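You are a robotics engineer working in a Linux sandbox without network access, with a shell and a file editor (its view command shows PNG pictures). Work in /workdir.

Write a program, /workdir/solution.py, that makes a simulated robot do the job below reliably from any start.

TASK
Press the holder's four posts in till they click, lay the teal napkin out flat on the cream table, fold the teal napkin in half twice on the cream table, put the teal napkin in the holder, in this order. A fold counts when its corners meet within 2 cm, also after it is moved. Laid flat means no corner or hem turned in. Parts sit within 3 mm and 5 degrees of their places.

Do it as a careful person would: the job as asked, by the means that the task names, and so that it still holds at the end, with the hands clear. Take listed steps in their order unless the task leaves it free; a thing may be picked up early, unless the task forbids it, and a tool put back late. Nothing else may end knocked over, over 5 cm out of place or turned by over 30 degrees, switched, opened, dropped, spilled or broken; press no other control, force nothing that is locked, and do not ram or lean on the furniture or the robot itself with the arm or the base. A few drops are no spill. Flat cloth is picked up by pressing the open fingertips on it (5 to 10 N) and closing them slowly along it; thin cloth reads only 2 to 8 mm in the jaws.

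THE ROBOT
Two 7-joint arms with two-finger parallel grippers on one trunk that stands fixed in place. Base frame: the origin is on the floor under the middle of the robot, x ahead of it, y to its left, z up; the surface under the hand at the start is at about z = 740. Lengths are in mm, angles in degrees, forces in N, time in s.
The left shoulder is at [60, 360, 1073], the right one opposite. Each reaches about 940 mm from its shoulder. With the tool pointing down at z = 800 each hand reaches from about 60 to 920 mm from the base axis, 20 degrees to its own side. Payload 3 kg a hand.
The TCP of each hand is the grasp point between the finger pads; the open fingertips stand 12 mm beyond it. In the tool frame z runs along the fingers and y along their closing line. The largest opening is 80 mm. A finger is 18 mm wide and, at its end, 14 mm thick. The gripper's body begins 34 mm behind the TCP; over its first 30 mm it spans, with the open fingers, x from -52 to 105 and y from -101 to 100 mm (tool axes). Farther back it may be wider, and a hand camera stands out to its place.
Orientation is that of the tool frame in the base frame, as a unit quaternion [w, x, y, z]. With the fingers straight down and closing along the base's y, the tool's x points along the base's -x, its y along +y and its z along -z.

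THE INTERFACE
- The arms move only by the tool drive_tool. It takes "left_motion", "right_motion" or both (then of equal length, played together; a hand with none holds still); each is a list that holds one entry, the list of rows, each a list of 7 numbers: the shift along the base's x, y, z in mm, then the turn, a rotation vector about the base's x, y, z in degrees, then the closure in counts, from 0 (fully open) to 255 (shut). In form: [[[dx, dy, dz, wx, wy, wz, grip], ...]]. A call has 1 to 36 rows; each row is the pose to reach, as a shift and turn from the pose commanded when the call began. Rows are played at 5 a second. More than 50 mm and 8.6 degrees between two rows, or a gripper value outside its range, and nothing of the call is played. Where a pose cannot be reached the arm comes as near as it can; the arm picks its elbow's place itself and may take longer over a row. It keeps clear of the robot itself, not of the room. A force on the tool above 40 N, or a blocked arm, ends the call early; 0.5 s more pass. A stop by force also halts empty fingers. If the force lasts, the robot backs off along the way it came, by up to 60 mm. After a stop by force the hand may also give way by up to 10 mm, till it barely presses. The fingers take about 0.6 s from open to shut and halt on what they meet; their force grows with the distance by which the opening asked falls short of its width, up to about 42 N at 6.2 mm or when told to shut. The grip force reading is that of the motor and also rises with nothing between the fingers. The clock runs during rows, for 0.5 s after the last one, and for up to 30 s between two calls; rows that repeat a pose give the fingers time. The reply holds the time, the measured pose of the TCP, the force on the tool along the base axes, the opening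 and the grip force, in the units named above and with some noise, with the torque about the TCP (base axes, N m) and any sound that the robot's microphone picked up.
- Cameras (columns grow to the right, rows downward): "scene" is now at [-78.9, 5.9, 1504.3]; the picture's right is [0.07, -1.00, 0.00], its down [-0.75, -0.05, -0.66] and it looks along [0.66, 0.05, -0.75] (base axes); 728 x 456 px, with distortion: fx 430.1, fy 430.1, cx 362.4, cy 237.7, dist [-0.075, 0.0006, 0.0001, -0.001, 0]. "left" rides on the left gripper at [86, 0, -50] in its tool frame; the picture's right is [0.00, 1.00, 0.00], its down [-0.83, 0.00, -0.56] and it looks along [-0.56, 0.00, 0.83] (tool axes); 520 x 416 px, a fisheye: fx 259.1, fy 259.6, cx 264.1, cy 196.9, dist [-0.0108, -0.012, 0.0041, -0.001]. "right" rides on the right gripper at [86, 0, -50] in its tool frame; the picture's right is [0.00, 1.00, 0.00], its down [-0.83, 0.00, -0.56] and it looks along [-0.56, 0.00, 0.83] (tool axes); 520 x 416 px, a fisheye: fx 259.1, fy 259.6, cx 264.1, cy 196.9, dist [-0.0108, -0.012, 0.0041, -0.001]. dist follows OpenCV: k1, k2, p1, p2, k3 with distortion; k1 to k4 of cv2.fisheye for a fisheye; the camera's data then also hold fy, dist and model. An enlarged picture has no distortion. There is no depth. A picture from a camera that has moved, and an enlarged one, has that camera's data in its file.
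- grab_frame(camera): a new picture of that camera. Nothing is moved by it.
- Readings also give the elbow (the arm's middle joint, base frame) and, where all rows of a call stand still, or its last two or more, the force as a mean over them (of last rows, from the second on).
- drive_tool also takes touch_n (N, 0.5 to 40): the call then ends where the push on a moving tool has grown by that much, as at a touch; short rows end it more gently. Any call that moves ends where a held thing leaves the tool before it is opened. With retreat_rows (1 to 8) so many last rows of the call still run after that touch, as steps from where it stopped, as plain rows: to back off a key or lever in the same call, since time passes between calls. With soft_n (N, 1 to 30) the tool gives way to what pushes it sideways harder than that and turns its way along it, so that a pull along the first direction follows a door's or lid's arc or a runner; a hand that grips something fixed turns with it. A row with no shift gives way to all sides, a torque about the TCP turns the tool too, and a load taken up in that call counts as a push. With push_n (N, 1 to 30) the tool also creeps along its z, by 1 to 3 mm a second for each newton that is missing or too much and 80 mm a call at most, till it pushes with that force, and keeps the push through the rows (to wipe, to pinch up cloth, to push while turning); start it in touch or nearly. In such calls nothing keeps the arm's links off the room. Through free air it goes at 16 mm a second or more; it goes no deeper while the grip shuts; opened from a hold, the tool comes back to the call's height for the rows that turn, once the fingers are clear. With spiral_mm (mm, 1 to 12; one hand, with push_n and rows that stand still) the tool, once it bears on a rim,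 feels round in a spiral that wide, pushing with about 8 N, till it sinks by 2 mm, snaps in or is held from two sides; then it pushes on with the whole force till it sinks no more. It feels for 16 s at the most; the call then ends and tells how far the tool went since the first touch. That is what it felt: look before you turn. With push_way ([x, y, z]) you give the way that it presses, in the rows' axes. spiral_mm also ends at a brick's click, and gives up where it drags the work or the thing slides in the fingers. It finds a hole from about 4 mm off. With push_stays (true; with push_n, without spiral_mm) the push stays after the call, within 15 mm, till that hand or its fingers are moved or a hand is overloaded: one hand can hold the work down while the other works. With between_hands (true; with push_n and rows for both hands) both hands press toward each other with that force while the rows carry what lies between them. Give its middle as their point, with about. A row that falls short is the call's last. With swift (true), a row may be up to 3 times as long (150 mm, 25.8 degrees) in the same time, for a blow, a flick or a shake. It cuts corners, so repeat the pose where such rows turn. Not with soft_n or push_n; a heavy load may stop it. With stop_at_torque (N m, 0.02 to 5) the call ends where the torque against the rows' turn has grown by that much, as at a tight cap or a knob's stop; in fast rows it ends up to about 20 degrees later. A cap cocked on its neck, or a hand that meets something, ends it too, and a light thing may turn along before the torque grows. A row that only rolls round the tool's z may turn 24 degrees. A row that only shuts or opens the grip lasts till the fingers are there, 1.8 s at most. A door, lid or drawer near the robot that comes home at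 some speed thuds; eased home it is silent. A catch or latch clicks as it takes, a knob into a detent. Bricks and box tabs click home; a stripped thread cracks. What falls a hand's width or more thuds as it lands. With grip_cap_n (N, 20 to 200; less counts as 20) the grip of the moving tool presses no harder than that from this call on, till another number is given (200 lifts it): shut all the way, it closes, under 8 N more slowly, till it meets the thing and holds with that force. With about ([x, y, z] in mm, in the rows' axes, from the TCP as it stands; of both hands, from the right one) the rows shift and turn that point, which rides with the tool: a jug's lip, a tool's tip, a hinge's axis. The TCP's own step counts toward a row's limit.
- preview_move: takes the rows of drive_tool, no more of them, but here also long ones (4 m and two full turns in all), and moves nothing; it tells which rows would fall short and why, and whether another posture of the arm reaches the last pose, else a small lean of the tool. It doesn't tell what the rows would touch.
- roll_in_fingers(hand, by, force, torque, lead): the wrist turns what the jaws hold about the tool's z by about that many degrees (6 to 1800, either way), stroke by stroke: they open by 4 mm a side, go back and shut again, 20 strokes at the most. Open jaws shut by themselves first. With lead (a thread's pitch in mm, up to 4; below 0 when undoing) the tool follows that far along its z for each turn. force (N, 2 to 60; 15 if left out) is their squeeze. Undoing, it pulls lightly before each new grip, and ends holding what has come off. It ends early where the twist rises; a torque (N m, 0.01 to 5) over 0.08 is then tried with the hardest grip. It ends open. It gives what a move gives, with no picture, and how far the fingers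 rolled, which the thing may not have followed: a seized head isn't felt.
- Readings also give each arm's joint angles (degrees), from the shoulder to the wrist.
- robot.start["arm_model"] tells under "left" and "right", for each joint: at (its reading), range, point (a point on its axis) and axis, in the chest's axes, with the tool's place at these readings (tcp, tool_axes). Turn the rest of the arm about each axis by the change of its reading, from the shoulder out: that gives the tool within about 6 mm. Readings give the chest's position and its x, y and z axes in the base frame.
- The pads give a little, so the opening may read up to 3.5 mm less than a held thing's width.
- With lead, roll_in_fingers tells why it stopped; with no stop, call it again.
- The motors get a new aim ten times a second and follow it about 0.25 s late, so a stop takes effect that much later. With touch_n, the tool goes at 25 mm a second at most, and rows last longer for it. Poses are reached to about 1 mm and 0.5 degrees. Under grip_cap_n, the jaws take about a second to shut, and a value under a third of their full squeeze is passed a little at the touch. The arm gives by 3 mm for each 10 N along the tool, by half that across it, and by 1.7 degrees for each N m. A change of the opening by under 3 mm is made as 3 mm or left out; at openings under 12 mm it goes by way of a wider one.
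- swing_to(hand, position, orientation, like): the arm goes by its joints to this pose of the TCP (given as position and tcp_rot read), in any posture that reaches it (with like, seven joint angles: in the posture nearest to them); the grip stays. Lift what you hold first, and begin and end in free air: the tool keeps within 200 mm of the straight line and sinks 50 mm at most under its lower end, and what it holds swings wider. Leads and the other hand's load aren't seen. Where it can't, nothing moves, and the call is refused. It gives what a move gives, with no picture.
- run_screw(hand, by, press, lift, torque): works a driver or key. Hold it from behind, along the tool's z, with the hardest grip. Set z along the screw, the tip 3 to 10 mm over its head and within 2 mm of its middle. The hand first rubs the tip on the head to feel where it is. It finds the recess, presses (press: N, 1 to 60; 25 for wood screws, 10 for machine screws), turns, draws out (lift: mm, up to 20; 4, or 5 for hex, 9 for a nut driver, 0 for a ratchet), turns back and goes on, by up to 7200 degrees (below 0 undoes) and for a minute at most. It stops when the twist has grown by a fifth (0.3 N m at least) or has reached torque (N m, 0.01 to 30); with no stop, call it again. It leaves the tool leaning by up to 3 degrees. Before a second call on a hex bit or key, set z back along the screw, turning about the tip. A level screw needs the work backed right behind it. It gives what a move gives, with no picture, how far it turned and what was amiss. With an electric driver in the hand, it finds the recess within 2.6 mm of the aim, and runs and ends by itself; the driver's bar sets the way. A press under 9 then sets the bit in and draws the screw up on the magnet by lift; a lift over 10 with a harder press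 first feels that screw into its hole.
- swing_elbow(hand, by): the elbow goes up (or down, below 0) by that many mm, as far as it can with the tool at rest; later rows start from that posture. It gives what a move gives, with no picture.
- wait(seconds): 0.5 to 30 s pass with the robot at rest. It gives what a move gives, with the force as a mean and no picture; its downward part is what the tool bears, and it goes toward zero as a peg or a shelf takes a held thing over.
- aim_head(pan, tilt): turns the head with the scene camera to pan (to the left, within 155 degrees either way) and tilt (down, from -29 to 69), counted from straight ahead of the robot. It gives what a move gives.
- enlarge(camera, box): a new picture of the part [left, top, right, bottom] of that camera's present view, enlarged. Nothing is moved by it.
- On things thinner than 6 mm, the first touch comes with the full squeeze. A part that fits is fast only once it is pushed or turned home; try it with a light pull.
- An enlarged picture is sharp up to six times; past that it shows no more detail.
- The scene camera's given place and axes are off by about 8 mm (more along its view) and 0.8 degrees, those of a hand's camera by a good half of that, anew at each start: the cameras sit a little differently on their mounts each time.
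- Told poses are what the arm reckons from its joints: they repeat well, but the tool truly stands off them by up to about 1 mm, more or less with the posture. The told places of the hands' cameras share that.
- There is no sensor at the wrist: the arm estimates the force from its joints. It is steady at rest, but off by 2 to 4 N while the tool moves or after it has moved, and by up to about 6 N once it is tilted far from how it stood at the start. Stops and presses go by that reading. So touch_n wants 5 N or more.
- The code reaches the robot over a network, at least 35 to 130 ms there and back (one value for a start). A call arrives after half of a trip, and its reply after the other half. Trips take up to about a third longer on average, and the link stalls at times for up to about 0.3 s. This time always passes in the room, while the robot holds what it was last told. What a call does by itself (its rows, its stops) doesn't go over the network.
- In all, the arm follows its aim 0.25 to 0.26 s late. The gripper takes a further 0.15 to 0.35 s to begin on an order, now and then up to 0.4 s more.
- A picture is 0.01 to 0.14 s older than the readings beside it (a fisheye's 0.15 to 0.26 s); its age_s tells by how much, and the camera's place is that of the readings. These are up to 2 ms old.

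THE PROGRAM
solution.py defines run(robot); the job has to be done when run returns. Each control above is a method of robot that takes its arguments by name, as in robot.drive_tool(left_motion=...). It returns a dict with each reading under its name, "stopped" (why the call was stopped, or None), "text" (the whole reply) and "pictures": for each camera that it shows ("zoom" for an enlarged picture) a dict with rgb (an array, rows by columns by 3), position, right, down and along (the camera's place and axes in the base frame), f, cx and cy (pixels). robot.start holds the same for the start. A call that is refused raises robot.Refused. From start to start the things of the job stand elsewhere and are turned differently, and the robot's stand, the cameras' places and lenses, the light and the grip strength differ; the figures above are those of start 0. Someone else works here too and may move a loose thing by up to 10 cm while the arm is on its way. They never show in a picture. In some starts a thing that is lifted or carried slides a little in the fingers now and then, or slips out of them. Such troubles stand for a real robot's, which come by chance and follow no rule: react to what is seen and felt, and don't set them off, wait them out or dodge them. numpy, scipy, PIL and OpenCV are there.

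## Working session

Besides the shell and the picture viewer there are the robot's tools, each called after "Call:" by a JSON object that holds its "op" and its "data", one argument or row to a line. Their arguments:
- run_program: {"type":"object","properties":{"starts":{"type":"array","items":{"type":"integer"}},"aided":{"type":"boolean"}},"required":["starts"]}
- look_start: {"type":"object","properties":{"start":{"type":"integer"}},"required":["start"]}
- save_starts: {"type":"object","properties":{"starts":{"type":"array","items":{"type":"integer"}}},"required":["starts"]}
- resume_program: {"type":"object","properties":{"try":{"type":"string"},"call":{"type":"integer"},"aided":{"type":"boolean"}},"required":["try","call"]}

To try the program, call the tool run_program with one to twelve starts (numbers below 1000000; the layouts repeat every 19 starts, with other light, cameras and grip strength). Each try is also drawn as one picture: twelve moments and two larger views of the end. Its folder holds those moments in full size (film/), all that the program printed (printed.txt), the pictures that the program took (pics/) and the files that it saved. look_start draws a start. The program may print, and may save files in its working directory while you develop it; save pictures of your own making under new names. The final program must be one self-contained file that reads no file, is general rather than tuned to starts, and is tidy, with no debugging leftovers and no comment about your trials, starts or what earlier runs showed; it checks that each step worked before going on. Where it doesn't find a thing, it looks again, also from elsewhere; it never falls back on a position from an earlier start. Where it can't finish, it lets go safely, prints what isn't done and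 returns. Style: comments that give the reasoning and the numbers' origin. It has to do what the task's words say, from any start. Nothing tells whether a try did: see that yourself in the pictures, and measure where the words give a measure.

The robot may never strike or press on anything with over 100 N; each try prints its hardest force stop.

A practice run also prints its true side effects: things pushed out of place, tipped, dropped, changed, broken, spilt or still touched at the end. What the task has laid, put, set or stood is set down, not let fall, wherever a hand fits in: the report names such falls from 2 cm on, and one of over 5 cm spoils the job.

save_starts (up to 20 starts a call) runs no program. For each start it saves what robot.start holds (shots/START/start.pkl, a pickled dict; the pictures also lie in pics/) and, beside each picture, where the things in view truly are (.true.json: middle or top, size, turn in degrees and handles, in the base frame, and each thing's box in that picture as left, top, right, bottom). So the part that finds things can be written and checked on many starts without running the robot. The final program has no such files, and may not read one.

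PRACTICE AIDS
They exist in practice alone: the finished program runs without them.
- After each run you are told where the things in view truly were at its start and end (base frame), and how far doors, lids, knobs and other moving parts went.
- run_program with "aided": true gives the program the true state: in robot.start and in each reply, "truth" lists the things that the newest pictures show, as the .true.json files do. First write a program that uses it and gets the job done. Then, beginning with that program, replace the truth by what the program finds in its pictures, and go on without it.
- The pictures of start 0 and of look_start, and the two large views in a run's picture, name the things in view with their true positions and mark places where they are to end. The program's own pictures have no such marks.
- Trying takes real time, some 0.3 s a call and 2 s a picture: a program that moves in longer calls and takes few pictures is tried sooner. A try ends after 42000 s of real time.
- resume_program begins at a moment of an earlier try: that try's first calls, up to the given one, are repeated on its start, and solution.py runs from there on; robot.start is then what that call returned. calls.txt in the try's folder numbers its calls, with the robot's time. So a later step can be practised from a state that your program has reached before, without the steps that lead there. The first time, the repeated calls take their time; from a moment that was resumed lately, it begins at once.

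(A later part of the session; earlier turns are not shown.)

View /workdir/v/a.png

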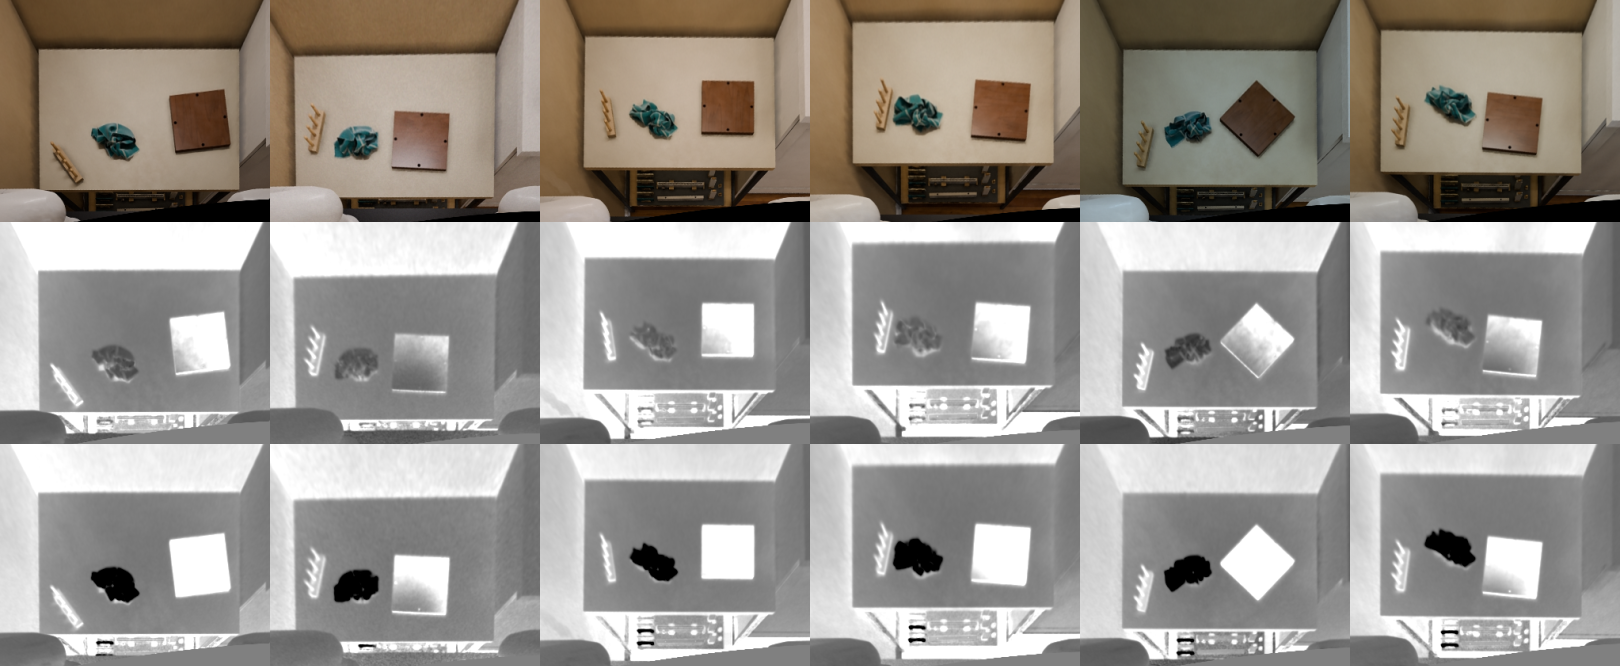

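```bash
cd /workdir && python3 - <<'E'
p='src/b_vision.py'; s=open(p).read()
a=s.index('def find_table'); b=s.index('def box_edges')
s=s[:a]+'''def find_table(view, cream):
    """The table's pose, or None. The light falls off across it, so it is known by its edges."""
    chart = Chart((680.0, 50.0), np.array([560.0, 680.0]), 4.0)
    # Walls, counter and the table's own front are all darker or yellower than the top beside them.
    pale = view.sample(chart.grid(TABLE_Z), tints(view, cream)) @ np.float32([0, -2, 1])
    step = np.clip((pale - cv2.GaussianBlur(pale, (0, 0), 1.5)) / 0.15, -1, 1)
    pose, share = best_rectangle(chart, step, TABLE_SIZE, np.arange(-8.0, 8.1, 0.5), 12.0)
    log("   table", pose, round(share, 2))  # DEV
    return pose if share > 0.15 else None


'''+s[b:]
open(p,'w').write(s)
E
cat > /tmp/p3.py <<'E'
import sys; sys.path.insert(0,'/workdir/src')
from dev import *
m=load_mod(); L=[]; m.log=lambda *a:L.append(a)
F=[(int(r.split('start')[1]),f[0],r) for r in sorted(glob.glob('runs/102*')) if (f:=sorted(glob.glob(r+'/pics/00[1-9]_scene.png')))]
F+=[(int(r.split('/')[1]),r+'/pics/000_scene.png',None) for r in sorted(glob.glob('shots/*'))]
for k,(s,f,r) in enumerate(F):
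    v=m.View(pic(f)); cream=m.cream_of(v,m.placed(m.rectangle(450,750),(675,75,0))); Y=layout(s%19); T=np.r_[Y['cream table']['top'][:2],0]
    o=m.find_table(v,cream); print(s,o is not None and (o-T).astype(int),L[-1][2],end=' ')
    if r and s!=39: print((m.find_table(m.View(pic(f),mounts(r)['scene']),cream)-T),L[-1][2],end=' ')
    print(end='| ' if k%4<3 else '\n')
E
python3 /tmp/p3.py
```

```text
38 [20 12  0] 0.42 [4. 4. 0.] 0.35 | 39 [-26  -2   0] 0.58 | 40 [-14   0   0] 0.56 [2. 0. 0.] 0.51 | 41 [ 24 -12   0] 0.38 [4. 0. 0.] 0.44 
43 [32 18  0] 0.45 [ 4. -2.  0.] 0.49 | 45 [ 54 -10   1] 0.41 [6.  2.  0.5] 0.35 | 46 [22 26  0] 0.42 [6. 2. 0.] 0.38 | 49 [22  2  0] 0.42 [22.  2.  0.] 0.35 
51 [ 6 18  0] 0.32 [ 6.   2.  -0.5] 0.34 | 53 [14  6  0] 0.37 [2.  2.  0.5] 0.45 | 54 [10 14  1] 0.27 [6. 2. 0.] 0.39 | 56 [-58  -6   0] 0.41 [ 2. -2.  0.] 0.36 
0 [ -4 -12   0] 0.34 | 1 [ 2 38  0] 0.29 | 10 [22 14  0] 0.22 | 1000 [12  0  0] 0.27 
1001 [-26  -6  -1] 0.28 | 1002 [16 -4  0] 0.34 | 1003 [-6  6  0] 0.31 | 1004 [-50   6   0] 0.26 
1005 [-10  10   0] 0.4 | 1006 [-226   10    0] 0.33 | 1007 [-196   16    0] 0.27 | 1008 [26 -6  0] 0.36 
1009 [14 24  0] 0.22 | 1010 [44  8  0] 0.33 | 1011 [-6 10  0] 0.23 | 1012 [-84  -2   0] 0.27 
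1013 [-10  -8   0] 0.36 | 1014 [34 14  0] 0.42 | 1015 [-22  -6   1] 0.43 | 1016 [-18   2   0] 0.27 
1017 [-10  22  -1] 0.3 | 1018 [10  6  0] 0.32 | 1019 [28 32 -1] 0.34 | 1020 [14 22  0] 0.26 
1021 [-20  -8   0] 0.45 | 1022 [22 18  0] 0.29 | 1023 [18 -6  0] 0.24 | 1024 [-210   26    0] 0.23 
1025 [-6  2  0] 0.49 | 1026 [28  0  1] 0.42 | 1027 [ 38 -10   0] 0.33 | 1028 [22 -4  0] 0.17 
1029 [-24   0   0] 0.44 | 1030 [-6 26  1] 0.25 | 1031 [-84 -10   0] 0.24 | 1032 [-22 -12   0] 0.46 
1033 [-46  26   0] 0.23 | 1034 [46 26  1] 0.29 | 1035 [-102  -10    0] 0.3 | 1036 [-6 18  1] 0.3 
1037 [14 26 -1] 0.25 | 1038 [-4 20  0] 0.3 | 1039 [-274    6    0] 0.26 | 11 [-146   22    0] 0.2 
12 [-8  8  0] 0.56 | 13 [-18 -10   0] 0.43 | 14 [-76   4   0] 0.3 | 15 [-38   6   0] 0.24 
16 [38 -6  0] 0.25 | 17 [-22 -10   0] 0.44 | 18 [-10   6   0] 0.29 | 2 [14  8  0] 0.35 
3 [56  0  0] 0.4 | 4 [-106   18    0] 0.28 | 5 [-88  10   1] 0.22 | 6 [ -2 -12   0] 0.43 
7 [42 10  0] 0.3 | 8 [ 2 -6  0] 0.34 | 9 [-98  38   0] 0.2 | 
```

```bash
cd /workdir && python3 - <<'E'
p='src/b_vision.py'; s=open(p).read()
s=s.replace('''    step = np.clip((pale - cv2.GaussianBlur(pale, (0, 0), 1.5)) / 0.15, -1, 1)
    pose, share = best_rectangle(chart, step, TABLE_SIZE, np.arange(-8.0, 8.1, 0.5), 12.0)''','''    step = np.clip((pale - cv2.GaussianBlur(pale, (0, 0), 1.5)) / 0.15, -1, 1) + 0.5 * (pale > -0.6)
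    pose, share = best_rectangle(chart, step * seen(view, chart.grid(TABLE_Z), 8), TABLE_SIZE, np.arange(-8.0, 8.1, 0.5), 12.0)''').replace('share > 0.15 else','share > 0.45 else')
open(p,'w').write(s)
E
python3 /tmp/p3.py; grep mounts runs/102_start49/log.txt
```

```text
38 [20 12  0] 0.6 [4. 4. 0.] 0.61 | 39 [-26  -2   0] 0.88 | 40 [-14   0   0] 0.84 [2. 0. 0.] 0.8 | 41 [ 24 -12   0] 0.59 [4. 0. 0.] 0.7 
43 [32 18  0] 0.62 [ 4. -2.  0.] 0.78 | 45 [ 54 -10   1] 0.61 [2.  2.  0.5] 0.61 | 46 [22 26  0] 0.59 [6. 2. 0.] 0.65 | 49 [22  2  0] 0.59 [22.  2.  0.] 0.52 
51 [ 6 18  0] 0.48 [ 6.   2.  -0.5] 0.6 | 53 [14  6  0] 0.56 [2.  2.  0.5] 0.73 | 54 False 0.44 [2. 2. 0.] 0.64 | 56 [-58  -6   0] 0.69 [ 2. -2.  0.] 0.6 
0 [ -4 -12   0] 0.55 | 1 False 0.44 | 10 False 0.32 | 1000 False 0.38 
1001 [-26  -6  -1] 0.51 | 1002 [16 -4  0] 0.52 | 1003 [-6  6  0] 0.5 | 1004 False 0.42 
1005 [-10  10   0] 0.65 | 1006 [ 2 10  0] 0.45 | 1007 False 0.4 | 1008 [26 -6  0] 0.49 
1009 False 0.36 | 1010 [44  8  0] 0.45 | 1011 False 0.44 | 1012 False 0.45 
1013 [-10  -8   0] 0.59 | 1014 [34 14  0] 0.58 | 1015 [-22  -6   1] 0.71 | 1016 [-2  2  0] 0.46 
1017 [-10  26  -1] 0.54 | 1018 [10  6  0] 0.47 | 1019 [28 32 -1] 0.47 | 1020 False 0.43 
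1021 [-20  -8   0] 0.73 | 1022 [22 18  0] 0.47 | 1023 False 0.39 | 1024 False 0.4 
1025 [-6  2  0] 0.74 | 1026 [28  0  1] 0.59 | 1027 [ 38 -10   0] 0.47 | 1028 False 0.32 
1029 [-24   0   1] 0.72 | 1030 False 0.4 | 1031 False 0.34 | 1032 [-22 -12   0] 0.71 
1033 False 0.41 | 1034 False 0.41 | 1035 False 0.42 | 1036 [-6 18  1] 0.48 
1037 False 0.39 | 1038 [-4 20  0] 0.51 | 1039 False 0.42 | 11 False 0.37 
12 [-8  8  0] 0.85 | 13 [-18 -10   0] 0.68 | 14 False 0.42 | 15 False 0.36 
16 False 0.34 | 17 [-22 -10   0] 0.72 | 18 [-14   6   0] 0.53 | 2 [14  8  0] 0.5 
3 [56  0  0] 0.53 | 4 [-2 18  0] 0.47 | 5 False 0.38 | 6 [ -2 -12   0] 0.68 
7 False 0.43 | 8 [ 2 -6  0] 0.57 | 9 False 0.39 |    mounts {'left': array([-0.4, -0.2,  0.6,  5.4, -3.5, -3. ]), 'right': array([-0.4, -0.5,  0.6,  0.3,  2.5,  7.8]), 'scene': array([ 0.1, -0.1,  0.5, -5.1, -0.6, 22.3])} rms 0.53 n 26 holder [ 668.9 -213.7   -4.9]
```

```bash
cd /workdir && sed -i 's/share > 0.45 else/share > 0.3 else/' src/b_vision.py && python3 /tmp/p3.py | tr '|' '\n' | grep -E -- '-[0-9]{3}|-[6-9][0-9] |False' ; cat > /tmp/p5.py <<'E'
import sys; sys.path.insert(0,'/workdir/src')
from dev import *
m=load_mod(); L=[]; m.log=lambda *a:L.append(a)
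br=m.best_rectangle; S=[]
def b(*a): r=br(*a); S.append(r[1]); return r
m.best_rectangle=b
for r in sorted(glob.glob('runs/102*')):
    s=int(r.split('start')[1])
    if s==39: continue
    Y=layout(s%19); T=np.r_[Y['cream table']['top'][:2],0]; B=np.r_[Y['drilled block']['centre'][:2],Y['drilled block']['yaw']+90]; H=np.r_[Y['holder']['top'][:2],Y['holder']['yaw']]
    F=sorted(glob.glob(r+'/pics/*_left.png')); M=mounts(r)['left']; cream=m.cream_of(m.View(pic(F[1])),m.placed(m.rectangle(690,990),T)); print(s,end=': '); k=0
    for f in F:
        v=m.View(pic(f),M)
        if abs(v.eye[2]-965)<14 and m.dist(v.eye[:2],B[:2])<130 and k<4:
            k+=1; ro=m.find_block(v,cream,T,H); e=m.refine_block(v,cream,B+[3,-3,1])
            print(ro is not None and round(m.dist(ro[:2],B[:2])),round(S[-1],2),L[-1][2],e is not None and round(m.dist(e[:2],B[:2]),1),end=' | ')
    print()
E
python3 /tmp/p5.py
```

```text
38: 1 0.67 [50  1 49 10] 1.2 | 1 0.66 [50 10 49 10] 1.7 | 4 0.58 [49 10 48 10] 2.7 | 4 0.48 [48 10 50 10] 2.5 | 
40: 3 0.66 [50  6 17 10] 1.0 | 3 0.72 [50 10 13 10] 1.9 | 3 0.64 [50 10  7 10] 1.7 | 3 0.59 [50 10  2 10] 1.7 | 
41: 3 0.82 [50  0 50  9] 1.4 | 2 0.82 [50  8 50  9] 1.8 | 3 0.78 [50  9 49  9] 1.7 | 3 0.75 [49 10 49 10] 1.6 | 
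43: 2 0.79 [49  0 26 10] 0.6 | 2 0.79 [50 10 25  0] 1.2 | 2 0.75 [49  9 19  1] 0.1 | 4 0.72 [50  9 14  9] 1.4 | 
45: 2 0.64 [49  5 49  9] 1.1 | 2 0.6 [50  9 50  9] 0.9 | 2 0.54 [50  9 50  9] 0.9 | 2 0.49 [50  9 50 10] 1.0 | 
46: 2 0.75 [49  3 49 10] 0.8 | 2 0.76 [50  9 49 10] 1.1 | 2 0.7 [49 10 50 10] 0.8 | 4 0.64 [50  9 49  8] 1.1 | 
49: 3 0.61 [50  5 44 10] 1.1 | 3 0.58 [50  5 39  9] 1.2 | 3 0.58 [48  9 40  9] 1.2 | 3 0.46 [38  9 45  9] 1.5 | 
51: 34 0.59 [27  5 42  0] 1.7 | 4 0.71 [50  6 50  9] 0.7 | 4 0.7 [50 10 50 10] 0.8 | 4 0.63 [50  9 42  9] 1.5 | 
53: 3 0.55 [49  4 46  8] 1.6 | 1 0.53 [50  9 40  8] 1.3 | 130 0.53 [46  9 35  9] 0.6 | 126 0.53 [50 10 31 10] 0.7 | 
54: 2 0.81 [49  3 50  9] 0.9 | 3 0.81 [50  8 50 10] 1.7 | 3 0.76 [49  8 49 10] 2.2 | 3 0.74 [50  9 50 10] 2.9 | 
56: 2 0.68 [50  0 50  9] 0.2 | 2 0.66 [49  9 45  5] 0.9 | 2 0.6 [50  9 47  7] 0.7 | 2 0.53 [49  9 44  5] 0.9 | 
```

```bash
cd /workdir && python3 - <<'E'
p='src/b_vision.py'; s=open(p).read()
s=s.replace('''def refine_block(view, cream, pose):
    """The block's pose from its outline in a close view, or None if the outline isn't there."""''','''def refine_block(view, cream, pose, share):
    """The block's pose from its outline in a close view, or None unless that share of it is there."""''')
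s=s.replace('''counts.sum() >= 35 and counts[1] + counts[3] >= 3 else None''','''counts.sum() >= 120 * share and counts[1] + counts[3] >= 10 * share else None''')
open(p,'w').write(s)
p='src/c_room.py'; s=open(p).read()
s=s.replace('''                rough = find_block(view, cream, self.table, self.holder)
                if rough is not None:''','''                # Its last place is tried first, since the hand's shadow by the wall looks like beech.
                rough = refine_block(view, cream, self.block, 0.55)
                rough = find_block(view, cream, self.table, self.holder) if rough is None else rough
                if rough is not None:''').replace('refine_block(view, cream, rough)','refine_block(view, cream, rough, 0.3)')
open(p,'w').write(s)
E
grep -n refine_block src/[a-y]_*.py; cat src/d_posts.py
```

```text
src/b_vision.py:294:def refine_block(view, cream, pose, share):
src/c_room.py:275:                rough = refine_block(view, cream, self.block, 0.55)
src/c_room.py:279:                    exact = refine_block(view, cream, rough, 0.3)
# ---- Step 1: the posts ----

POST_HOLD = 41.0    # the TCP above a held post's foot: the post's top stays 6 mm under the palm
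STRAIGHT_DOWN = [0.0, 0.0, -1.0]
SIGHT = 45.0        # with a held post's foot so high over a hole, the camera sees the hole past it
PECK = 4.0          # aiming so far under a rim presses on it with 13 N, as the arm gives 3 mm for 10 N
ENTERED = 3.2       # a foot that sinks so far is past the bevel of 2 mm; the catch is 10 mm down
# A hole takes a foot within 1 mm. Places to try, along and across the hand; a post can only swivel along it.
PECKS = ((-1.5, 0), (1.5, 0), (0, 1.3), (0, -1.3), (-3, 0), (3, 0))
LOOSE_SEEN = 0.5    # where no post is known to be: true ones score from 0.6, edges of other things under 0.5


class Posts:
    """Takes the posts from their block and presses them into the holder."""

    def __init__(self, room):
        self.room, self.rig = room, room.rig
        room.in_block = [0, 1, 2, 3] * 2    # each seat is tried twice
        self.loose = False                  # whether a post is out of the block and in no hand
        self.stood = None                   # where that post was stood, if it was
        self.searches = 0                   # how often it has been sought in vain
        self.fumbles = 0                    # how often a lying post has not been got hold of
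        self.uncovered = False              # whether the napkin has been moved away for the present post
        self.chance = np.random.default_rng(0)
        self.clicks = 0                     # the clicks heard before the present post
        self.offset = None                  # the TCP from a hole as seen, with the held post in it (hand's axes)

    def pose_over(self, hand, place, z, tilt=0.0, spare=0.0):
        """The pose that has a held post's foot at that place and height, or None."""
        return self.room.pose_at(hand, at(place, z + POST_HOLD), tilts=(tilt,), spare=spare)

    def lift(self, hand):
        self.rig.go({hand: self.rig.pose(hand).moved(22 * UP)}, speed=50)
        self.rig.go({hand: self.rig.pose(hand).at_height(TRAVEL_Z)})

    def crosswise(self, hand, pose):
        """That pose turned a quarter round the vertical, or None if the hand has no room for it."""
        return self.room.pose_at(hand, pose.p, pose.yaw, (90, -90), (pose.tilt,))

    def regrip_crosswise(self, hand, pose):
        """Lets go of the standing post and shuts on it from a quarter turn away, which centres it both ways."""
        pose = self.crosswise(hand, pose) or pose
        self.rig.set_jaws([hand], POST_JAWS, rows=3)
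        self.rig.go({hand: pose}, speed=60, rest=1)
        self.room.settle(hand, pose)
        self.rig.set_jaws([hand], 0.0, rows=3)

    def sight_hole(self, hand, pose):
        """Where the hand's camera puts the hole under that pose, or None."""
        self.room.travel(hand, pose.at_height(HOLDER_Z + POST_HOLD + SIGHT), rest=2)
        return find_hole(self.room.look(hand), pose.p[:2], 14.0)

    def doubt_seats(self):
        """Has the seats that were thought to be empty tried once more."""
        self.room.in_block += [k for k in range(4) if k not in self.room.in_block]

    def take_from_block(self):
        """Takes the farthest post with the left hand, which may tilt for those close to its shoulder."""
        if not self.room.in_block:      # one has been knocked out of it
            self.loose = True
            return None
        if not (self.room.sight_block() or self.uncover() and self.room.sight_block()):
            raise Trouble("the posts' block could not be made out")
        places = placed(SEATS, self.room.block)
        seat = max(self.room.in_block, key=lambda k: dist(places[k], SHOULDER["left"][:2]))
        # Within 55 degrees of crosswise, the fingers pass between the neighbours.
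        pose = self.room.pose_at("left", at(places[seat], POST_FOOT_Z + POST_HOLD), wrap(self.room.block[2], 180),
                                 range(-55, 56, 5), (0, -10, -20, -30))
        if pose is None:
            raise Trouble("a post in the block is out of reach")
        self.room.in_block.remove(seat)
        if not self.room.grip_post("left", pose, POST_FOOT_Z):
            if self.uncover(placed(SEATS, self.room.block), 40.0):
                self.doubt_seats()
            return None
        self.room.in_block = [k for k in self.room.in_block if k != seat]
        # The seat is a hole at the holder's height, and this is where the hand stands with the post in it.
        # Measuring that takes out both the camera's error and the post's place in the jaws.
        pose = self.rig.pose("left")
        self.rig.go({"left": pose.moved(22 * UP)}, speed=50)
        hole = self.sight_hole("left", pose)
        self.offset = None if hole is None else placed(pose.p[:2] - hole, (0, 0, -pose.yaw))
        log("  seat offset", self.offset)  # DEV
        return "left"

    def take_upright(self, place, foot_z, hole):
        """Takes a post that stands free, if it can with a hand that reaches the hole."""
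        for hand in sorted(HANDS, key=lambda h: not self.reached_by(h, hole)):
            pose = self.room.pose_at(hand, at(place, foot_z + POST_HOLD + 1), tilts=(0, 15, -20))
            if pose is not None:
                self.room.park([OTHER[hand]])
                if not self.room.grip_post(hand, pose, foot_z):
                    return None
                if foot_z == self.room.level_at(place):
                    self.regrip_crosswise(hand, self.rig.pose(hand))
                self.lift(hand)
                return hand
        return None

    def lying_grips(self, post, level, offsets, turns, tilts, jaws):
        """(hand, pose) of the clear grips on a lying post, the plainest first.

        Offsets are along and across the post, turns count from its direction; some chance varies a second try.
        """
        grips = []
        for hand, offset, turn, tilt in itertools.product(HANDS, offsets, turns, tilts):
            place = at(placed(offset, post), level + dip(tilt) + 1.5)
            middle = bearing(hand, place) + np.mean(ROLL_RANGE[hand])
            pose = tilted(place, middle + wrap(post[2] + turn - middle), tilt)
            if self.room.clear(hand, pose, jaws) and reaches(hand, pose.at_height(TRAVEL_Z)):
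                cost = abs(wrap(turn, 90)) + abs(tilt) + 0.5 * np.linalg.norm(offset) - min(self.room.leeway(pose, jaws), 10)
                grips.append((cost + 10 * self.fumbles * self.chance.random(), hand, pose))
        return [grip[1:] for grip in sorted(grips, key=lambda grip: grip[0])]

    def grip_lying(self, hand, pose, jaws, width):
        """Comes straight down to that pose and shuts the jaws; True if they then read that width."""
        self.room.park([OTHER[hand]])
        self.room.travel(hand, pose.at_height(TRAVEL_Z + 30), opening=jaws)
        self.room.settle(hand, pose.at_height(TRAVEL_Z + 30))
        self.rig.go({hand: pose.at_height(HOLDER_Z + 85)}, speed=60)     # the fingers are still over any post
        self.room.settle(hand, pose.at_height(HOLDER_Z + 85))
        self.rig.go({hand: pose}, touch_n=8)
        if self.rig.pose(hand).p[2] < pose.p[2] + 4:
            self.rig.set_jaws([hand], 0.0, rows=3)
        log("  lying grip", hand, pose, self.rig.pose(hand), self.rig.width(hand))  # DEV
        if abs(self.rig.width(hand) - width) < 4.0:
            return True
        self.fumbles += 1
        self.rig.set_jaws([hand], jaws, rows=3)
        self.rig.go({hand: self.rig.pose(hand).at_height(TRAVEL_Z)}, speed=150)
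        return False

    def free_lying(self, post, level):
        """Lays a post that lies hemmed in on open table, or else slides the holder away from it."""
        room, tilts = self.room, (0, 12, 18, -15, -28, -40)
        spot, along = room.open_spot(90.0), [(shift, 0) for shift in (0, -12, 12, -22, 22, -29, 29)]
        askew = [turn for turn in range(-180, 180, 6) if 30 < abs(wrap(turn, 180)) < 75]
        # Across it anywhere; where it lies along a rim, from end to end; or askew, which turns it square to the jaws.
        for offsets, turns, jaws, width in ((along, (0, 25, -25, 180, 155, -155), POST_JAWS, 2 * POST_RADIUS),
                                            ([(0, 0), (0, 5.5), (0, -5.5)], (90, -90, 82, -82, 98, -98), FULL_OPEN, POST_LENGTH),
                                            (along, askew, 66.0, 2 * POST_RADIUS)):
            for hand, pose in self.lying_grips(post, level, offsets, turns, tilts, jaws):
                down = room.pose_at(hand, at(spot, pose.p[2] - level + TABLE_Z + 1), pose.yaw, tilts=(pose.tilt,))
                if down is None:
                    continue
                if self.grip_lying(hand, pose, jaws, width):
                    self.lift(hand)
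                    room.travel(hand, down.moved(30 * UP))
                    self.rig.go({hand: down}, touch_n=7)
                    self.rig.set_jaws([hand], jaws, rows=6)
                    self.rig.go({hand: self.rig.pose(hand).at_height(TRAVEL_Z)}, speed=100)
                return
        self.fumbles += 1
        if level == TABLE_Z and np.abs(own_places(post, room.holder)).max() > HOLDER_SIDE / 2 + 90:
            raise Trouble("a post has rolled to where no hand gets at it")
        if room.seated and level == TABLE_Z:
            room.slide_holder(room.holder + at(60 * unit(room.holder[:2] - post[:2]), 0), 20, 20)

    def take_lying(self, post, level):
        """One hand takes a lying post by its foot and offers the ball to the other, which is returned."""
        # The ball must point away from the camera, where the hand's body is short.
        grips = self.lying_grips(post, level, [(12.0 - POST_LENGTH / 2, 0.0)], range(-30, 31, 10), (0, 12, -15, -28), POST_JAWS)
        if not grips or self.fumbles % 3 == 2:
            self.fumbles += bool(grips)
            return self.free_lying(post, level)
        giver, pose = grips[0]
        taker = OTHER[giver]
        if not self.grip_lying(giver, pose, POST_JAWS, 2 * POST_RADIUS):
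            return None
        self.lift(giver)
        # Each hand leans by 45 degrees, and their jaws cross, so that the second pair sets the post straight.
        toward = np.array([0.0, -SIDE[giver]])
        offer = tilted(at((self.room.table[0] - 100, 0.0), 930.0), angle_of(toward), pose.tilt + 45)
        if not self.room.travel(giver, Pose(offer.p, offer.yaw, pose.tilt * toward)):
            return giver
        self.rig.go({giver: offer}, rest=1)
        self.room.settle(giver, offer)
        along, under = unit(at(toward, 1)), unit(at(toward, -1))
        take = Pose(offer.p + (pose.p[2] - level - POST_RADIUS) * under + (POST_HOLD + 5 - 12) * along, 0.0, -45 * toward)
        self.rig.go({taker: take.moved(90 * along)}, opening=POST_JAWS)
        self.room.settle(taker, take.moved(90 * along))
        self.rig.go({taker: take}, speed=60, rest=1)
        self.room.settle(taker, take)
        self.rig.set_jaws([taker], 0.0, rows=3)
        log("  handover", offer, take, self.rig.pose(taker), self.rig.width(giver), self.rig.width(taker), self.rig.force(taker))  # DEV
        holder = taker if self.room.holds_post(taker) else giver
        self.rig.set_jaws([OTHER[holder]], POST_JAWS)
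        self.rig.go({giver: offer.moved(-70 * along), taker: take.moved(70 * along)})
        self.rig.go({h: Pose(self.rig.pose(h).p + [0, 80 * SIDE[h], 0], self.rig.pose(h).yaw) for h in HANDS})
        self.room.park([OTHER[holder]])
        return holder

    def views_of_table(self):
        """The head's view, and then the hands' views behind what hides things from it."""
        table = self.room.table
        self.room.park()
        yield "scene", self.room.look_closely(placed(rectangle(*TABLE_SIZE), table))
        for hand in HANDS:
            for spot in ((120, 300), (120, 60), (-150, 250)):
                self.room.park([OTHER[hand]])
                place = within_reach(hand, placed(spot * np.array([1, SIDE[hand]]), table), 720.0)
                pose = self.room.pose_at(hand, at(place, 1000.0), tilts=(0, -20))
                if pose is not None and self.room.travel(hand, pose, rest=1):
                    yield hand, self.room.look(hand)

    def examine(self, view, bar):
        """A close look at a patch of beech: (score, lying or not, pose or place, height of what bears it), or None."""
        room = self.room
        # Seen from its side, a lying post shows which end is the ball, and an upright one shows as such.
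        hand = min(HANDS, key=lambda h: abs(dist(bar[:2], SHOULDER[h][:2]) - 550))
        side = bearing(hand, bar) + wrap(bar[2] + 90 - bearing(hand, bar), 180)
        inner = np.array(TABLE_SIZE) / 2 - 70
        spot = placed(np.clip(own_places(bar, room.table), -inner, inner), room.table)
        pose = room.pose_at(hand, at(within_reach(hand, spot, 760.0), HOLDER_Z + 120), side, tilts=(0, -20))
        room.park([OTHER[hand]])
        if pose is None or not room.travel(hand, pose, rest=1):
            return None
        close, cream, holes, fits = room.look(hand), room.cream[hand], placed(HOLES, room.holder), []
        for level in (TABLE_Z, HOLDER_Z):
            middle = view.on_level(view.project(at(bar, TABLE_Z + 12)), level + POST_RADIUS)[0]
            post, score = find_lying_post(close, cream, np.r_[middle, bar[2]], level)
            if room.level_at(post) == level:
                fits.append((score, True, post, level))
            for z in (level,) if level == TABLE_Z else (level, level - 10):     # on the holder or in a hole
                place, score = find_upright_post(close, cream, middle + 25 * unit(view.eye[:2] - middle), z, 24.0)
                nearest = min(range(4), key=lambda k: dist(place, holes[k]))
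                if dist(place, holes[nearest]) < 25 and nearest in room.seated:
                    continue
                shaft = close.sample(at(place, z) + np.arange(20.0, 55.0)[None, :, None] * UP, tints(close, cream))
                log("   upright", place, round(score, 2), round(float(np.median(yellowness(shaft))), 2))  # DEV
                if (room.level_at(place) == level and (dist(place, holes[nearest]) < 5) == (z < level)
                        and np.median(yellowness(shaft)) > 0.0):     # the grain of the holder may look like a post
                    fits.append((score, False, place, z))
        log("  examine", bar, fits, devtruth(self.rig, "beech post"))  # DEV
        return max(fits, key=lambda fit: fit[0], default=None)

    def seek(self):
        """The post that is neither in the block nor in the holder, as `examine` gives it; or None."""
        room = self.room
        stake = [at(p, z) for p in rectangle(16, 16) for z in (HOLDER_Z, POST_FOOT_Z + POST_LENGTH + 2)]
        known = [stake + at(placed(HOLES[k], room.holder), 0) for k in room.seated]
        known += [stake + at(placed(SEATS[k], room.block), 0) for k in set(room.in_block)]
        known += [np.array([at(p, z) for p in placed(rectangle(*BLOCK_SIZE), room.block) for z in (TABLE_Z, BLOCK_Z)])]
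        for camera, view in self.views_of_table():
            for _ in range(2):
                bar = find_beech_bar(view, room.cream[camera], room.table, known)
                if bar is None:
                    break
                if self.uncover([bar[:2]], 0.0):
                    return self.seek()
                found = self.examine(view, bar)
                if found and found[0] > LOOSE_SEEN:
                    return found
                known.append(np.array([at(p, TABLE_Z + 12) for p in placed(rectangle(60, 12), bar)]))
        return self.seek() if self.uncover() else None

    def uncover(self, places=None, margin=0.0):
        """Takes the napkin away if it lies at any of those places, or wherever it lies; once for each post."""
        if self.uncovered:
            return False
        self.room.park()
        outline = Outline(self.room.look_from(HEAD_AIMS[0]), self.room.cream["scene"], self.room.table, TABLE_Z + 10)
        if not outline.found or places is not None and max(map(outline.depth, places)) < -margin:
            return False
        self.uncovered = True
        Hands(self.room).heap_aside(outline, [] if places is None else places)
        self.rig.wait(4)    # a post may be rolling off it
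        self.room.refind_block()
        return True

    def take_loose(self, hole):
        """Takes the post that was stood for the other hand, or seeks one that has fallen or been moved."""
        stood, self.stood, self.offset = self.stood, None, None
        if stood is not None:
            return self.take_upright(stood, TABLE_Z, hole)
        room = self.room
        self.rig.wait(6)    # a fallen post rolls on for some seconds
        room.refind_holder()
        room.refind_block()
        found = self.seek()
        if found is None:   # it is not on the table, so it may have dropped back into its seat
            self.loose, self.searches = False, self.searches + 1
            if self.searches > 2:
                raise Trouble("a post that fell is not to be found")
            self.doubt_seats()
            return None
        _, lying, post, level = found
        if lying and self.uncover(placed(rectangle(POST_LENGTH, 30.0), post), 10.0):
            return None
        return self.take_lying(post, level) if lying else self.take_upright(post, level, hole)

    def push_down(self, hand, force):
        """Pushes straight down with shut jaws till the hand sinks no more, and returns the TCP's height."""
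        for _ in range(5):
            self.rig.set_jaws([hand], 0.0, rest=4, push_n=force, push_way=STRAIGHT_DOWN)
            log("  push", force, self.rig.pose(hand), self.rig.force(hand), "t", self.rig.now["time_s"])  # DEV
            if self.rig.force(hand)[2] > 0.8 * force:
                break
        return self.rig.pose(hand).p[2]

    def peck(self, hand, pose):
        """Sets the held post down at that pose, lets it sink if it will, and returns the TCP's height.

        Rubbing it along, or pressing for long, would swivel it in the jaws.
        """
        over = pose.moved(3 * UP)
        self.rig.follow({hand: [self.rig.pose(hand).at_height(over.p[2] + PECK), over]}, speed=40, rest=1)
        self.room.settle(hand, over)
        aim = over.p[2]
        for step in (3 + PECK, 2.5, 2.5):
            self.rig.go({hand: self.rig.pose(hand).moved(-step * UP)}, speed=15)
            aim -= step
            if self.rig.pose(hand).p[2] - aim > 0.8 * PECK:
                break
        log("  peck", pose, self.rig.pose(hand).p, self.rig.force(hand), "t", self.rig.now["time_s"])  # DEV
        return self.rig.pose(hand).p[2]

    def bear(self, hand, pose):
        """Lowers the held post onto what it should just touch at that pose, and returns the TCP's height.

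        It feels its way from 30 mm up, since the post may have slid down in the fingers.
        """
        self.rig.go({hand: pose.moved(30 * UP)}, rest=1)
        for _ in range(3):
            if not self.rig.go({hand: pose.moved(5 * UP)}, touch_n=7)["stopped"]:
                break
            level = self.rig.pose(hand).p[2]
            if self.peck(hand, pose.at_height(level)) > level - ENTERED:    # else the touch was a false one
                return self.rig.pose(hand).p[2]
        return self.peck(hand, pose)

    def stand(self, hand):
        """Stands the held post on open table and leaves it."""
        spot = self.room.open_spot(80.0)
        pose = self.pose_over(hand, spot, TABLE_Z, self.rig.pose(hand).tilt) or self.pose_over(hand, spot, TABLE_Z)
        self.room.travel(hand, pose.moved(30 * UP))
        if self.room.holds_post(hand):
            self.bear(hand, pose)
            self.stood = spot
        self.room.let_go_post(hand)

    def aim(self, hand, pose):
        """The pose that has the held post's foot at the mouth of the hole near that pose, or None."""
        for _ in range(2):      # the second look is from straight above it, as at the block
            hole = self.sight_hole(hand, pose)
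            if hole is None:
                return None
            pose = Pose(at(hole, pose.p[2]), pose.yaw, pose.lean)
        offset, turned = self.offset, self.crosswise(hand, pose)
        if offset is None:
            # The camera's error turns with the hand, so a second look from a quarter turn away shows it.
            other = turned and self.sight_hole(hand, turned)
            swing = np.array([placed(np.eye(2), (0, 0, p.yaw)).T for p in (pose, turned or pose)])
            offset = np.zeros(2) if other is None else np.linalg.solve(swing[0] - swing[1], other - hole)
        log("  aim", hand, hole, offset, self.offset is None, [t for t in devtruth(self.rig, "beech post") if t[0][2] > 800], self.rig.pose(hand))  # DEV
        return Pose(at(placed(offset, (*hole, pose.yaw)), pose.p[2]), pose.yaw, pose.lean)

    def set_in(self, hand, pose):
        """Feels for the hole round that pose; True once the foot has gone in."""
        rim = self.bear(hand, pose)
        if rim < pose.p[2] - ENTERED:
            return True
        for spot in PECKS:
            if self.clicked() or not self.room.holds_post(hand):
                break
            if self.peck(hand, Pose(at(placed(spot, (*pose.p[:2], pose.yaw)), rim), pose.yaw, pose.lean)) < rim - ENTERED:
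                return True
        return False

    def clicked(self):
        """Whether a catch has been heard to take since the last post was seated."""
        return self.rig.clicks > self.clicks

    def press_home(self, hand):
        """Presses the post that has entered a hole till it clicks."""
        for _ in range(3):
            if self.clicked() or not self.room.holds_post(hand):
                return
            self.push_down(hand, 12)    # down to the catch
            grip = self.rig.pose(hand)
            if self.clicked():
                return
            # The hard push goes on the ball: in a grip the post would jam, as the arm gives sideways.
            home = Pose(at(grip.p, POST_FOOT_Z + POST_LENGTH + TIP), grip.yaw)
            self.rig.set_jaws([hand], POST_JAWS, rows=3)
            self.rig.follow({hand: [grip.at_height(home.p[2] + 16), home.moved(16 * UP)]}, speed=100)
            self.rig.set_jaws([hand], 0.0)
            self.rig.go({hand: home.moved(-3 * UP)}, touch_n=7)
            if self.rig.pose(hand).p[2] > home.p[2] - 2:    # else there is no post under the fingers
                self.push_down(hand, 30)
            self.rig.go({hand: home.moved(16 * UP)}, speed=100)
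            if not self.clicked():      # it is wedged aslant
                self.rig.set_jaws([hand], POST_JAWS)
                self.rig.go({hand: grip}, touch_n=8)
                self.regrip_crosswise(hand, self.rig.pose(hand))

    def insert(self, hand, hole):
        """Presses the held post into that hole; True once it has clicked."""
        self.clicks = self.rig.clicks
        for _ in range(2):
            pose = self.pose_over(hand, placed(HOLES[hole], self.room.holder), HOLDER_Z, self.rig.pose(hand).tilt)
            if pose is None or not self.room.holds_post(hand):
                return False
            pose = self.aim(hand, pose)
            if pose is None:
                self.room.refind_holder()
                continue
            if self.room.holds_post(hand) and self.set_in(hand, pose):
                self.press_home(hand)
            if self.clicked():
                self.room.let_go_post(hand)
                self.room.seated.add(hole)
                self.fumbles, self.uncovered = 0, False
            else:
                self.lift(hand)
            break
        return self.clicked()

    def reached_by(self, hand, hole, tilt=0.0):
        place = placed(HOLES[hole], self.room.holder)
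        return all(self.pose_over(hand, place, HOLDER_Z + lift, t, spare=5.0) for lift in (0, 60) for t in (0.0, tilt))

    def draw_near(self, empty):
        """Slides the holder over open table to where the left hand reaches the most of those holes."""
        room = self.room
        room.park()
        chart, bare = room.bare_table()
        turn = (0, 0, room.holder[2])
        outline = Chart((0, 0), 200.0, chart.step).mask(placed(rectangle(HOLDER_SIDE, HOLDER_SIDE), turn))
        places = np.vstack([room.holder[:2], chart.grid(0)[ndimage.binary_erosion(bare, outline)][:, :2]])
        beyond = sum(np.linalg.norm(places + hole - SHOULDER["left"][:2], axis=1) > 735 for hole in placed(HOLES[empty], turn))
        best = np.argmin(1000 * beyond + np.linalg.norm(places - room.holder[:2], axis=1))
        if best:
            room.slide_holder(np.r_[places[best], room.holder[2]], 25, 45)

    def next_hole(self):
        """The farthest empty hole within reach. Only the left hand reaches the block, so it saves a change of hands."""
        room = self.room
        for hands in (HANDS[:1], HANDS, HANDS, HANDS):
            empty = sorted(set(range(4)) - room.seated, key=lambda k: -dist(placed(HOLES[k], room.holder), SHOULDER["left"][:2]))
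            for hand, hole in itertools.product(hands, empty):
                if self.reached_by(hand, hole):
                    return hole
            if len(hands) == 2:     # 620 mm from the shoulder, every hole lies within the 765 that a hand reaches upright
                room.slide_holder(np.r_[within_reach("right", room.holder, 620.0), room.holder[2]], 20, 20)
            elif room.seated and not self.loose:
                self.draw_near(empty)
        raise Trouble("a hole of the holder is out of reach")

    def run(self):
        for _ in range(28):     # a post takes one round, two if it changes hands, more if it slips
            hole = self.next_hole()
            hand = self.take_loose(hole) if self.loose else self.take_from_block()
            if hand is None:
                continue
            self.loose = not (self.reached_by(hand, hole, self.rig.pose(hand).tilt) and self.insert(hand, hole))
            if len(self.room.seated) == 4:
                self.room.in_block = []
                return
            if self.loose and self.room.holds_post(hand):
                self.stand(hand)
            if not self.loose and hand == "right":
                self.room.park([hand])
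        raise Trouble("a post was lost or would not go in")
```

```bash
cd /workdir && sed -n '/mounts/,/posts done/p' runs/102_start49/log.txt | grep -v -E '^   (post|holder|bar|block)|seat off' | sed -e 's/  */ /g' -e 's/ lean \[[^]]*\]//g' | cut -c1-130 | head -90
```

```text
 mounts {'left': array([-0.4, -0.2, 0.6, 5.4, -3.5, -3. ]), 'right': array([-0.4, -0.5, 0.6, 0.3, 2.5, 7.8]), 'scene': array([ 0.1
 grip left <[754.6 343.4 785. ] yaw -12> w 13.9 t 50.5
 stop: stopped in row 3 (left hand): the held thing left the tool; the commanded pose is now the measured one {'left': <[754.8 343
 lying [805.9 373.3 201.5] 0.09 crease 27.5 0.9 yellow 0.01
 upright [775.6 360.5] 0.2 0.14
 lying [789.1 372.6 198.5] 0.11 crease 5.4 1.0 yellow 0.04
 upright [760.3 357.5] 0.54 1.39
 upright [755.6 343.8] 0.57 1.34
 examine [820. 360. 22.5] [(np.float64(0.0), True, array([805.9, 373.3, 201.5]), 740.0), (np.float64(0.19775827874656224), False, 
 lying [ 757.5 -358.9 356. ] 0.34 crease 1.4 1.2 yellow -0.36
 upright [ 735.9 -348.3] 0.22 -0.11
 lying [ 725.2 -356.1 175. ] 0.26 crease 2.6 1.2 yellow -0.2
 upright [ 694.9 -351.7] 0.25 -0.07
 upright [ 694.9 -352.2] 0.24 -0.07
 examine [ 758. -344. 0.] [(np.float64(0.0), True, array([ 757.5, -358.9, 356. ]), 740.0)] [([608.0, 372.0, 778.0], 0, -101.0), ([
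 lying [ 720.9 -153.6 292.5] 0.18 crease 5.8 0.3 yellow -0.13
 upright [ 711. -119.8] 0.1 -0.05
 lying [ 757.8 -116.3 136.5] 0.11 crease 0.4 0.4 yellow -0.03
 upright [761.9 -54.4] 0.0 -0.03
 upright [761.9 -54.4] 0.0 -0.03
 examine [ 740. -126. 127.5] [(np.float64(0.0), True, array([ 757.8, -116.3, 136.5]), 758.0)] [([608.0, 372.0, 778.0], 0, -101.0),
 lying [782. -96.8 523. ] 0.19 crease 0.5 0.4 yellow -0.21
 upright [ 749.4 -116.1] 0.12 -0.31
 lying [ 774. -101. 176.] 0.31 crease 0.8 0.8 yellow -0.22
 upright [797.9 -37.6] 0.0 -0.02
 upright [797.9 -37.6] 0.0 -0.02
 examine [ 780. -108. 165.] [(np.float64(0.0), True, array([ 774., -101., 176.]), 758.0)] [([608.0, 372.0, 778.0], 0, -101.0), ([6
 lying [ 784.8 -251.9 427.5] 0.22 crease 42.6 0.9 yellow -0.12
 upright [ 733.5 -227.4] 0.23 -0.2
 lying [ 779.3 -193.8 276.5] 0.19 crease 59.9 0.3 yellow -0.1
 upright [ 725.5 -205. ] 0.12 -0.1
 upright [ 726.5 -206.2] 0.1 -0.15
 examine [ 764. -226. 82.5] [(np.float64(0.0), True, array([ 779.3, -193.8, 276.5]), 758.0)] [([608.0, 372.0, 778.0], 0, -101.0), 
 lying [ 806.4 -167.8 265. ] 0.19 crease 0.7 0.6 yellow -0.12
 upright [ 772.1 -162.2] 0.17 -0.16
 lying [ 798.8 -129.7 266. ] 0.25 crease 0.4 0.5 yellow -0.08
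 upright [ 754.6 -136.7] 0.14 -0.08
 upright [ 754.6 -136.7] 0.12 -0.17
 examine [ 798. -158. 90.] [(np.float64(0.0), True, array([ 798.8, -129.7, 266. ]), 758.0)] [([608.0, 372.0, 778.0], 0, -101.0), (
 lying [ 800. -176.3 275. ] 0.14 crease 0.6 0.3 yellow -0.03
 upright [ 741.3 -164.1] 0.16 -0.1
 lying [ 785.6 -129. 437. ] 0.16 crease 0.4 0.3 yellow -0.03
 upright [ 726.9 -121. ] 0.15 -0.21
 upright [ 726.7 -114.5] 0.14 -0.23
 examine [ 776. -152. 90.] [(np.float64(0.0), True, array([ 785.6, -129. , 437. ]), 758.0)] [([608.0, 372.0, 778.0], 0, -101.0), (
 lying [ 694.9 -130.8 291. ] 0.12 crease 0.6 0.7 yellow -0.07
 upright [ 680. -110.8] 0.15 -0.1
 lying [ 684.4 -118.9 469. ] 0.14 crease 34.1 0.3 yellow -0.1
 upright [721.5 -50.5] 0.0 -0.02
 upright [721.5 -50.5] 0.0 -0.02
 examine [ 712. -118. 120.] [(np.float64(0.0), True, array([ 684.4, -118.9, 469. ]), 758.0)] [([608.0, 372.0, 778.0], 0, -101.0), 
 lying [614.3 -88.3 195.5] 0.23 crease 1.9 2.2 yellow 0.03
 upright [ 641.9 -110.1] 0.22 -0.06
 lying [ 647.2 -105.1 374.5] 0.27 crease 26.3 1.3 yellow -0.08
 upright [ 643.5 -114.5] 0.23 -0.05
 upright [ 643. -114.8] 0.23 -0.06
 examine [626. -90. 22.5] [(np.float64(0.0), True, array([ 647.2, -105.1, 374.5]), 758.0)] [([608.0, 372.0, 778.0], 0, -101.0), ([
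 lying [ 615. -153.1 476. ] 0.08 crease 0.4 0.3 yellow -0.09
 upright [ 616.4 -183.6] 0.12 -0.11
 lying [ 658.7 -157.5 270. ] 0.07 crease 0.4 0.2 yellow -0.09
 upright [ 658.7 -177.8] 0.12 -0.13
 upright [ 626.9 -188.8] 0.12 -0.11
 examine [ 636. -136. 105.] [(np.float64(0.0), True, array([ 658.7, -157.5, 270. ]), 758.0)] [([608.0, 372.0, 778.0], 0, -101.0), 
 lying [764.5 399.3 273.5] 0.04 crease 3.4 0.5 yellow 0.0
 upright [748.5 367.8] 0.17 0.09
 lying [757.9 373.4 263.5] 0.11 crease 39.8 1.0 yellow 0.01
 upright [748.7 349.4] 0.43 0.54
 upright [754.5 343.4] 0.65 0.55
 examine [774. 410. 82.5] [(np.float64(0.0), True, array([764.5, 399.3, 273.5]), 740.0), (np.float64(0.16950703846749693), False, 
 lying [817. 472.9 444.5] 0.06 crease 0.7 0.4 yellow 0.02
 upright [818.7 456.3] 0.05 0.02
 lying [770.3 395.1 270.5] 0.05 crease 2.4 0.6 yellow 0.01
 upright [752.5 360.7] 0.15 0.11
 upright [752.7 360.7] 0.15 0.1
 examine [800. 442. 82.5] [(np.float64(0.0), True, array([817. , 472.9, 444.5]), 740.0), (np.float64(0.04770227295805999), False, 
 pinch <[663.4 198.3 752. ] yaw 0> off [ 3.9 -0. -0.1] F [5.7] w [4.4] t 211.7
 lying [810.4 371.3 198.5] 0.07 crease 1.5 0.7 yellow 0.01
 upright [779.6 356.8] 0.1 0.14
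 lying [788.6 374. 205.5] 0.13 crease 2.9 0.8 yellow 0.04
 upright [758.5 365.3] 0.47 1.18
 upright [759.7 356.5] 0.48 1.3
 examine [824. 362. 22.5] [(np.float64(0.0), True, array([810.4, 371.3, 198.5]), 740.0), (np.float64(0.09928030692569097), False, 
 lying [ 761. -353.9 176.5] 0.32 crease 0.8 1.0 yellow -0.05
 upright [ 729.1 -317.9] 0.15 -0.05
 lying [ 756.2 -343.2 177.5] 0.32 crease 0.9 0.9 yellow -0.05
 upright [ 731.5 -310.9] 0.16 -0.05
 upright [ 729.8 -314.4] 0.16 -0.05
 examine [ 760. -340. 7.5] [(np.float64(0.0), True, array([ 756.2, -343.2, 177.5]), 758.0)] [([608.0, 372.0, 778.0], 0, -101.0), (
 lying [ 809.7 -123.1 266. ] 0.27 crease 0.6 0.6 yellow -0.14
 upright [759.1 -99.5] 0.2 -0.19
```

```bash
cd /workdir && python3 - <<'E'
p='src/d_posts.py'; s=open(p).read()
s=s.replace('''        log("  seat offset", self.offset)  # DEV
        return "left"
''','''        log("  seat offset", self.offset)  # DEV
        if not self.room.holds_post("left") and find_upright_post(
                self.room.look("left"), self.room.cream["left"], pose.p, POST_FOOT_Z, 4.0)[1] > POST_SEEN:
            self.room.in_block.append(seat)     # it has slid back into its seat
            return None
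        return "left"
''')
open(p,'w').write(s)
E
sed -i 's/held = held and left_behind < 1.3/held = held and left_behind < 1.3/' src/g_napkin.py; python3 src/build.py z0.py cap=1300 && sed -i 's/; m.REGRIP=True//' /tmp/m1.py && python3 /tmp/mock.py /tmp/m1.py 2>&1 | tail -4; df -h /workdir | tail -1
```

```text
2650 lines
None
21.237579345703125
3.9495849609375
False
/dev/vda        252G  4.0G   78G   5% /
```

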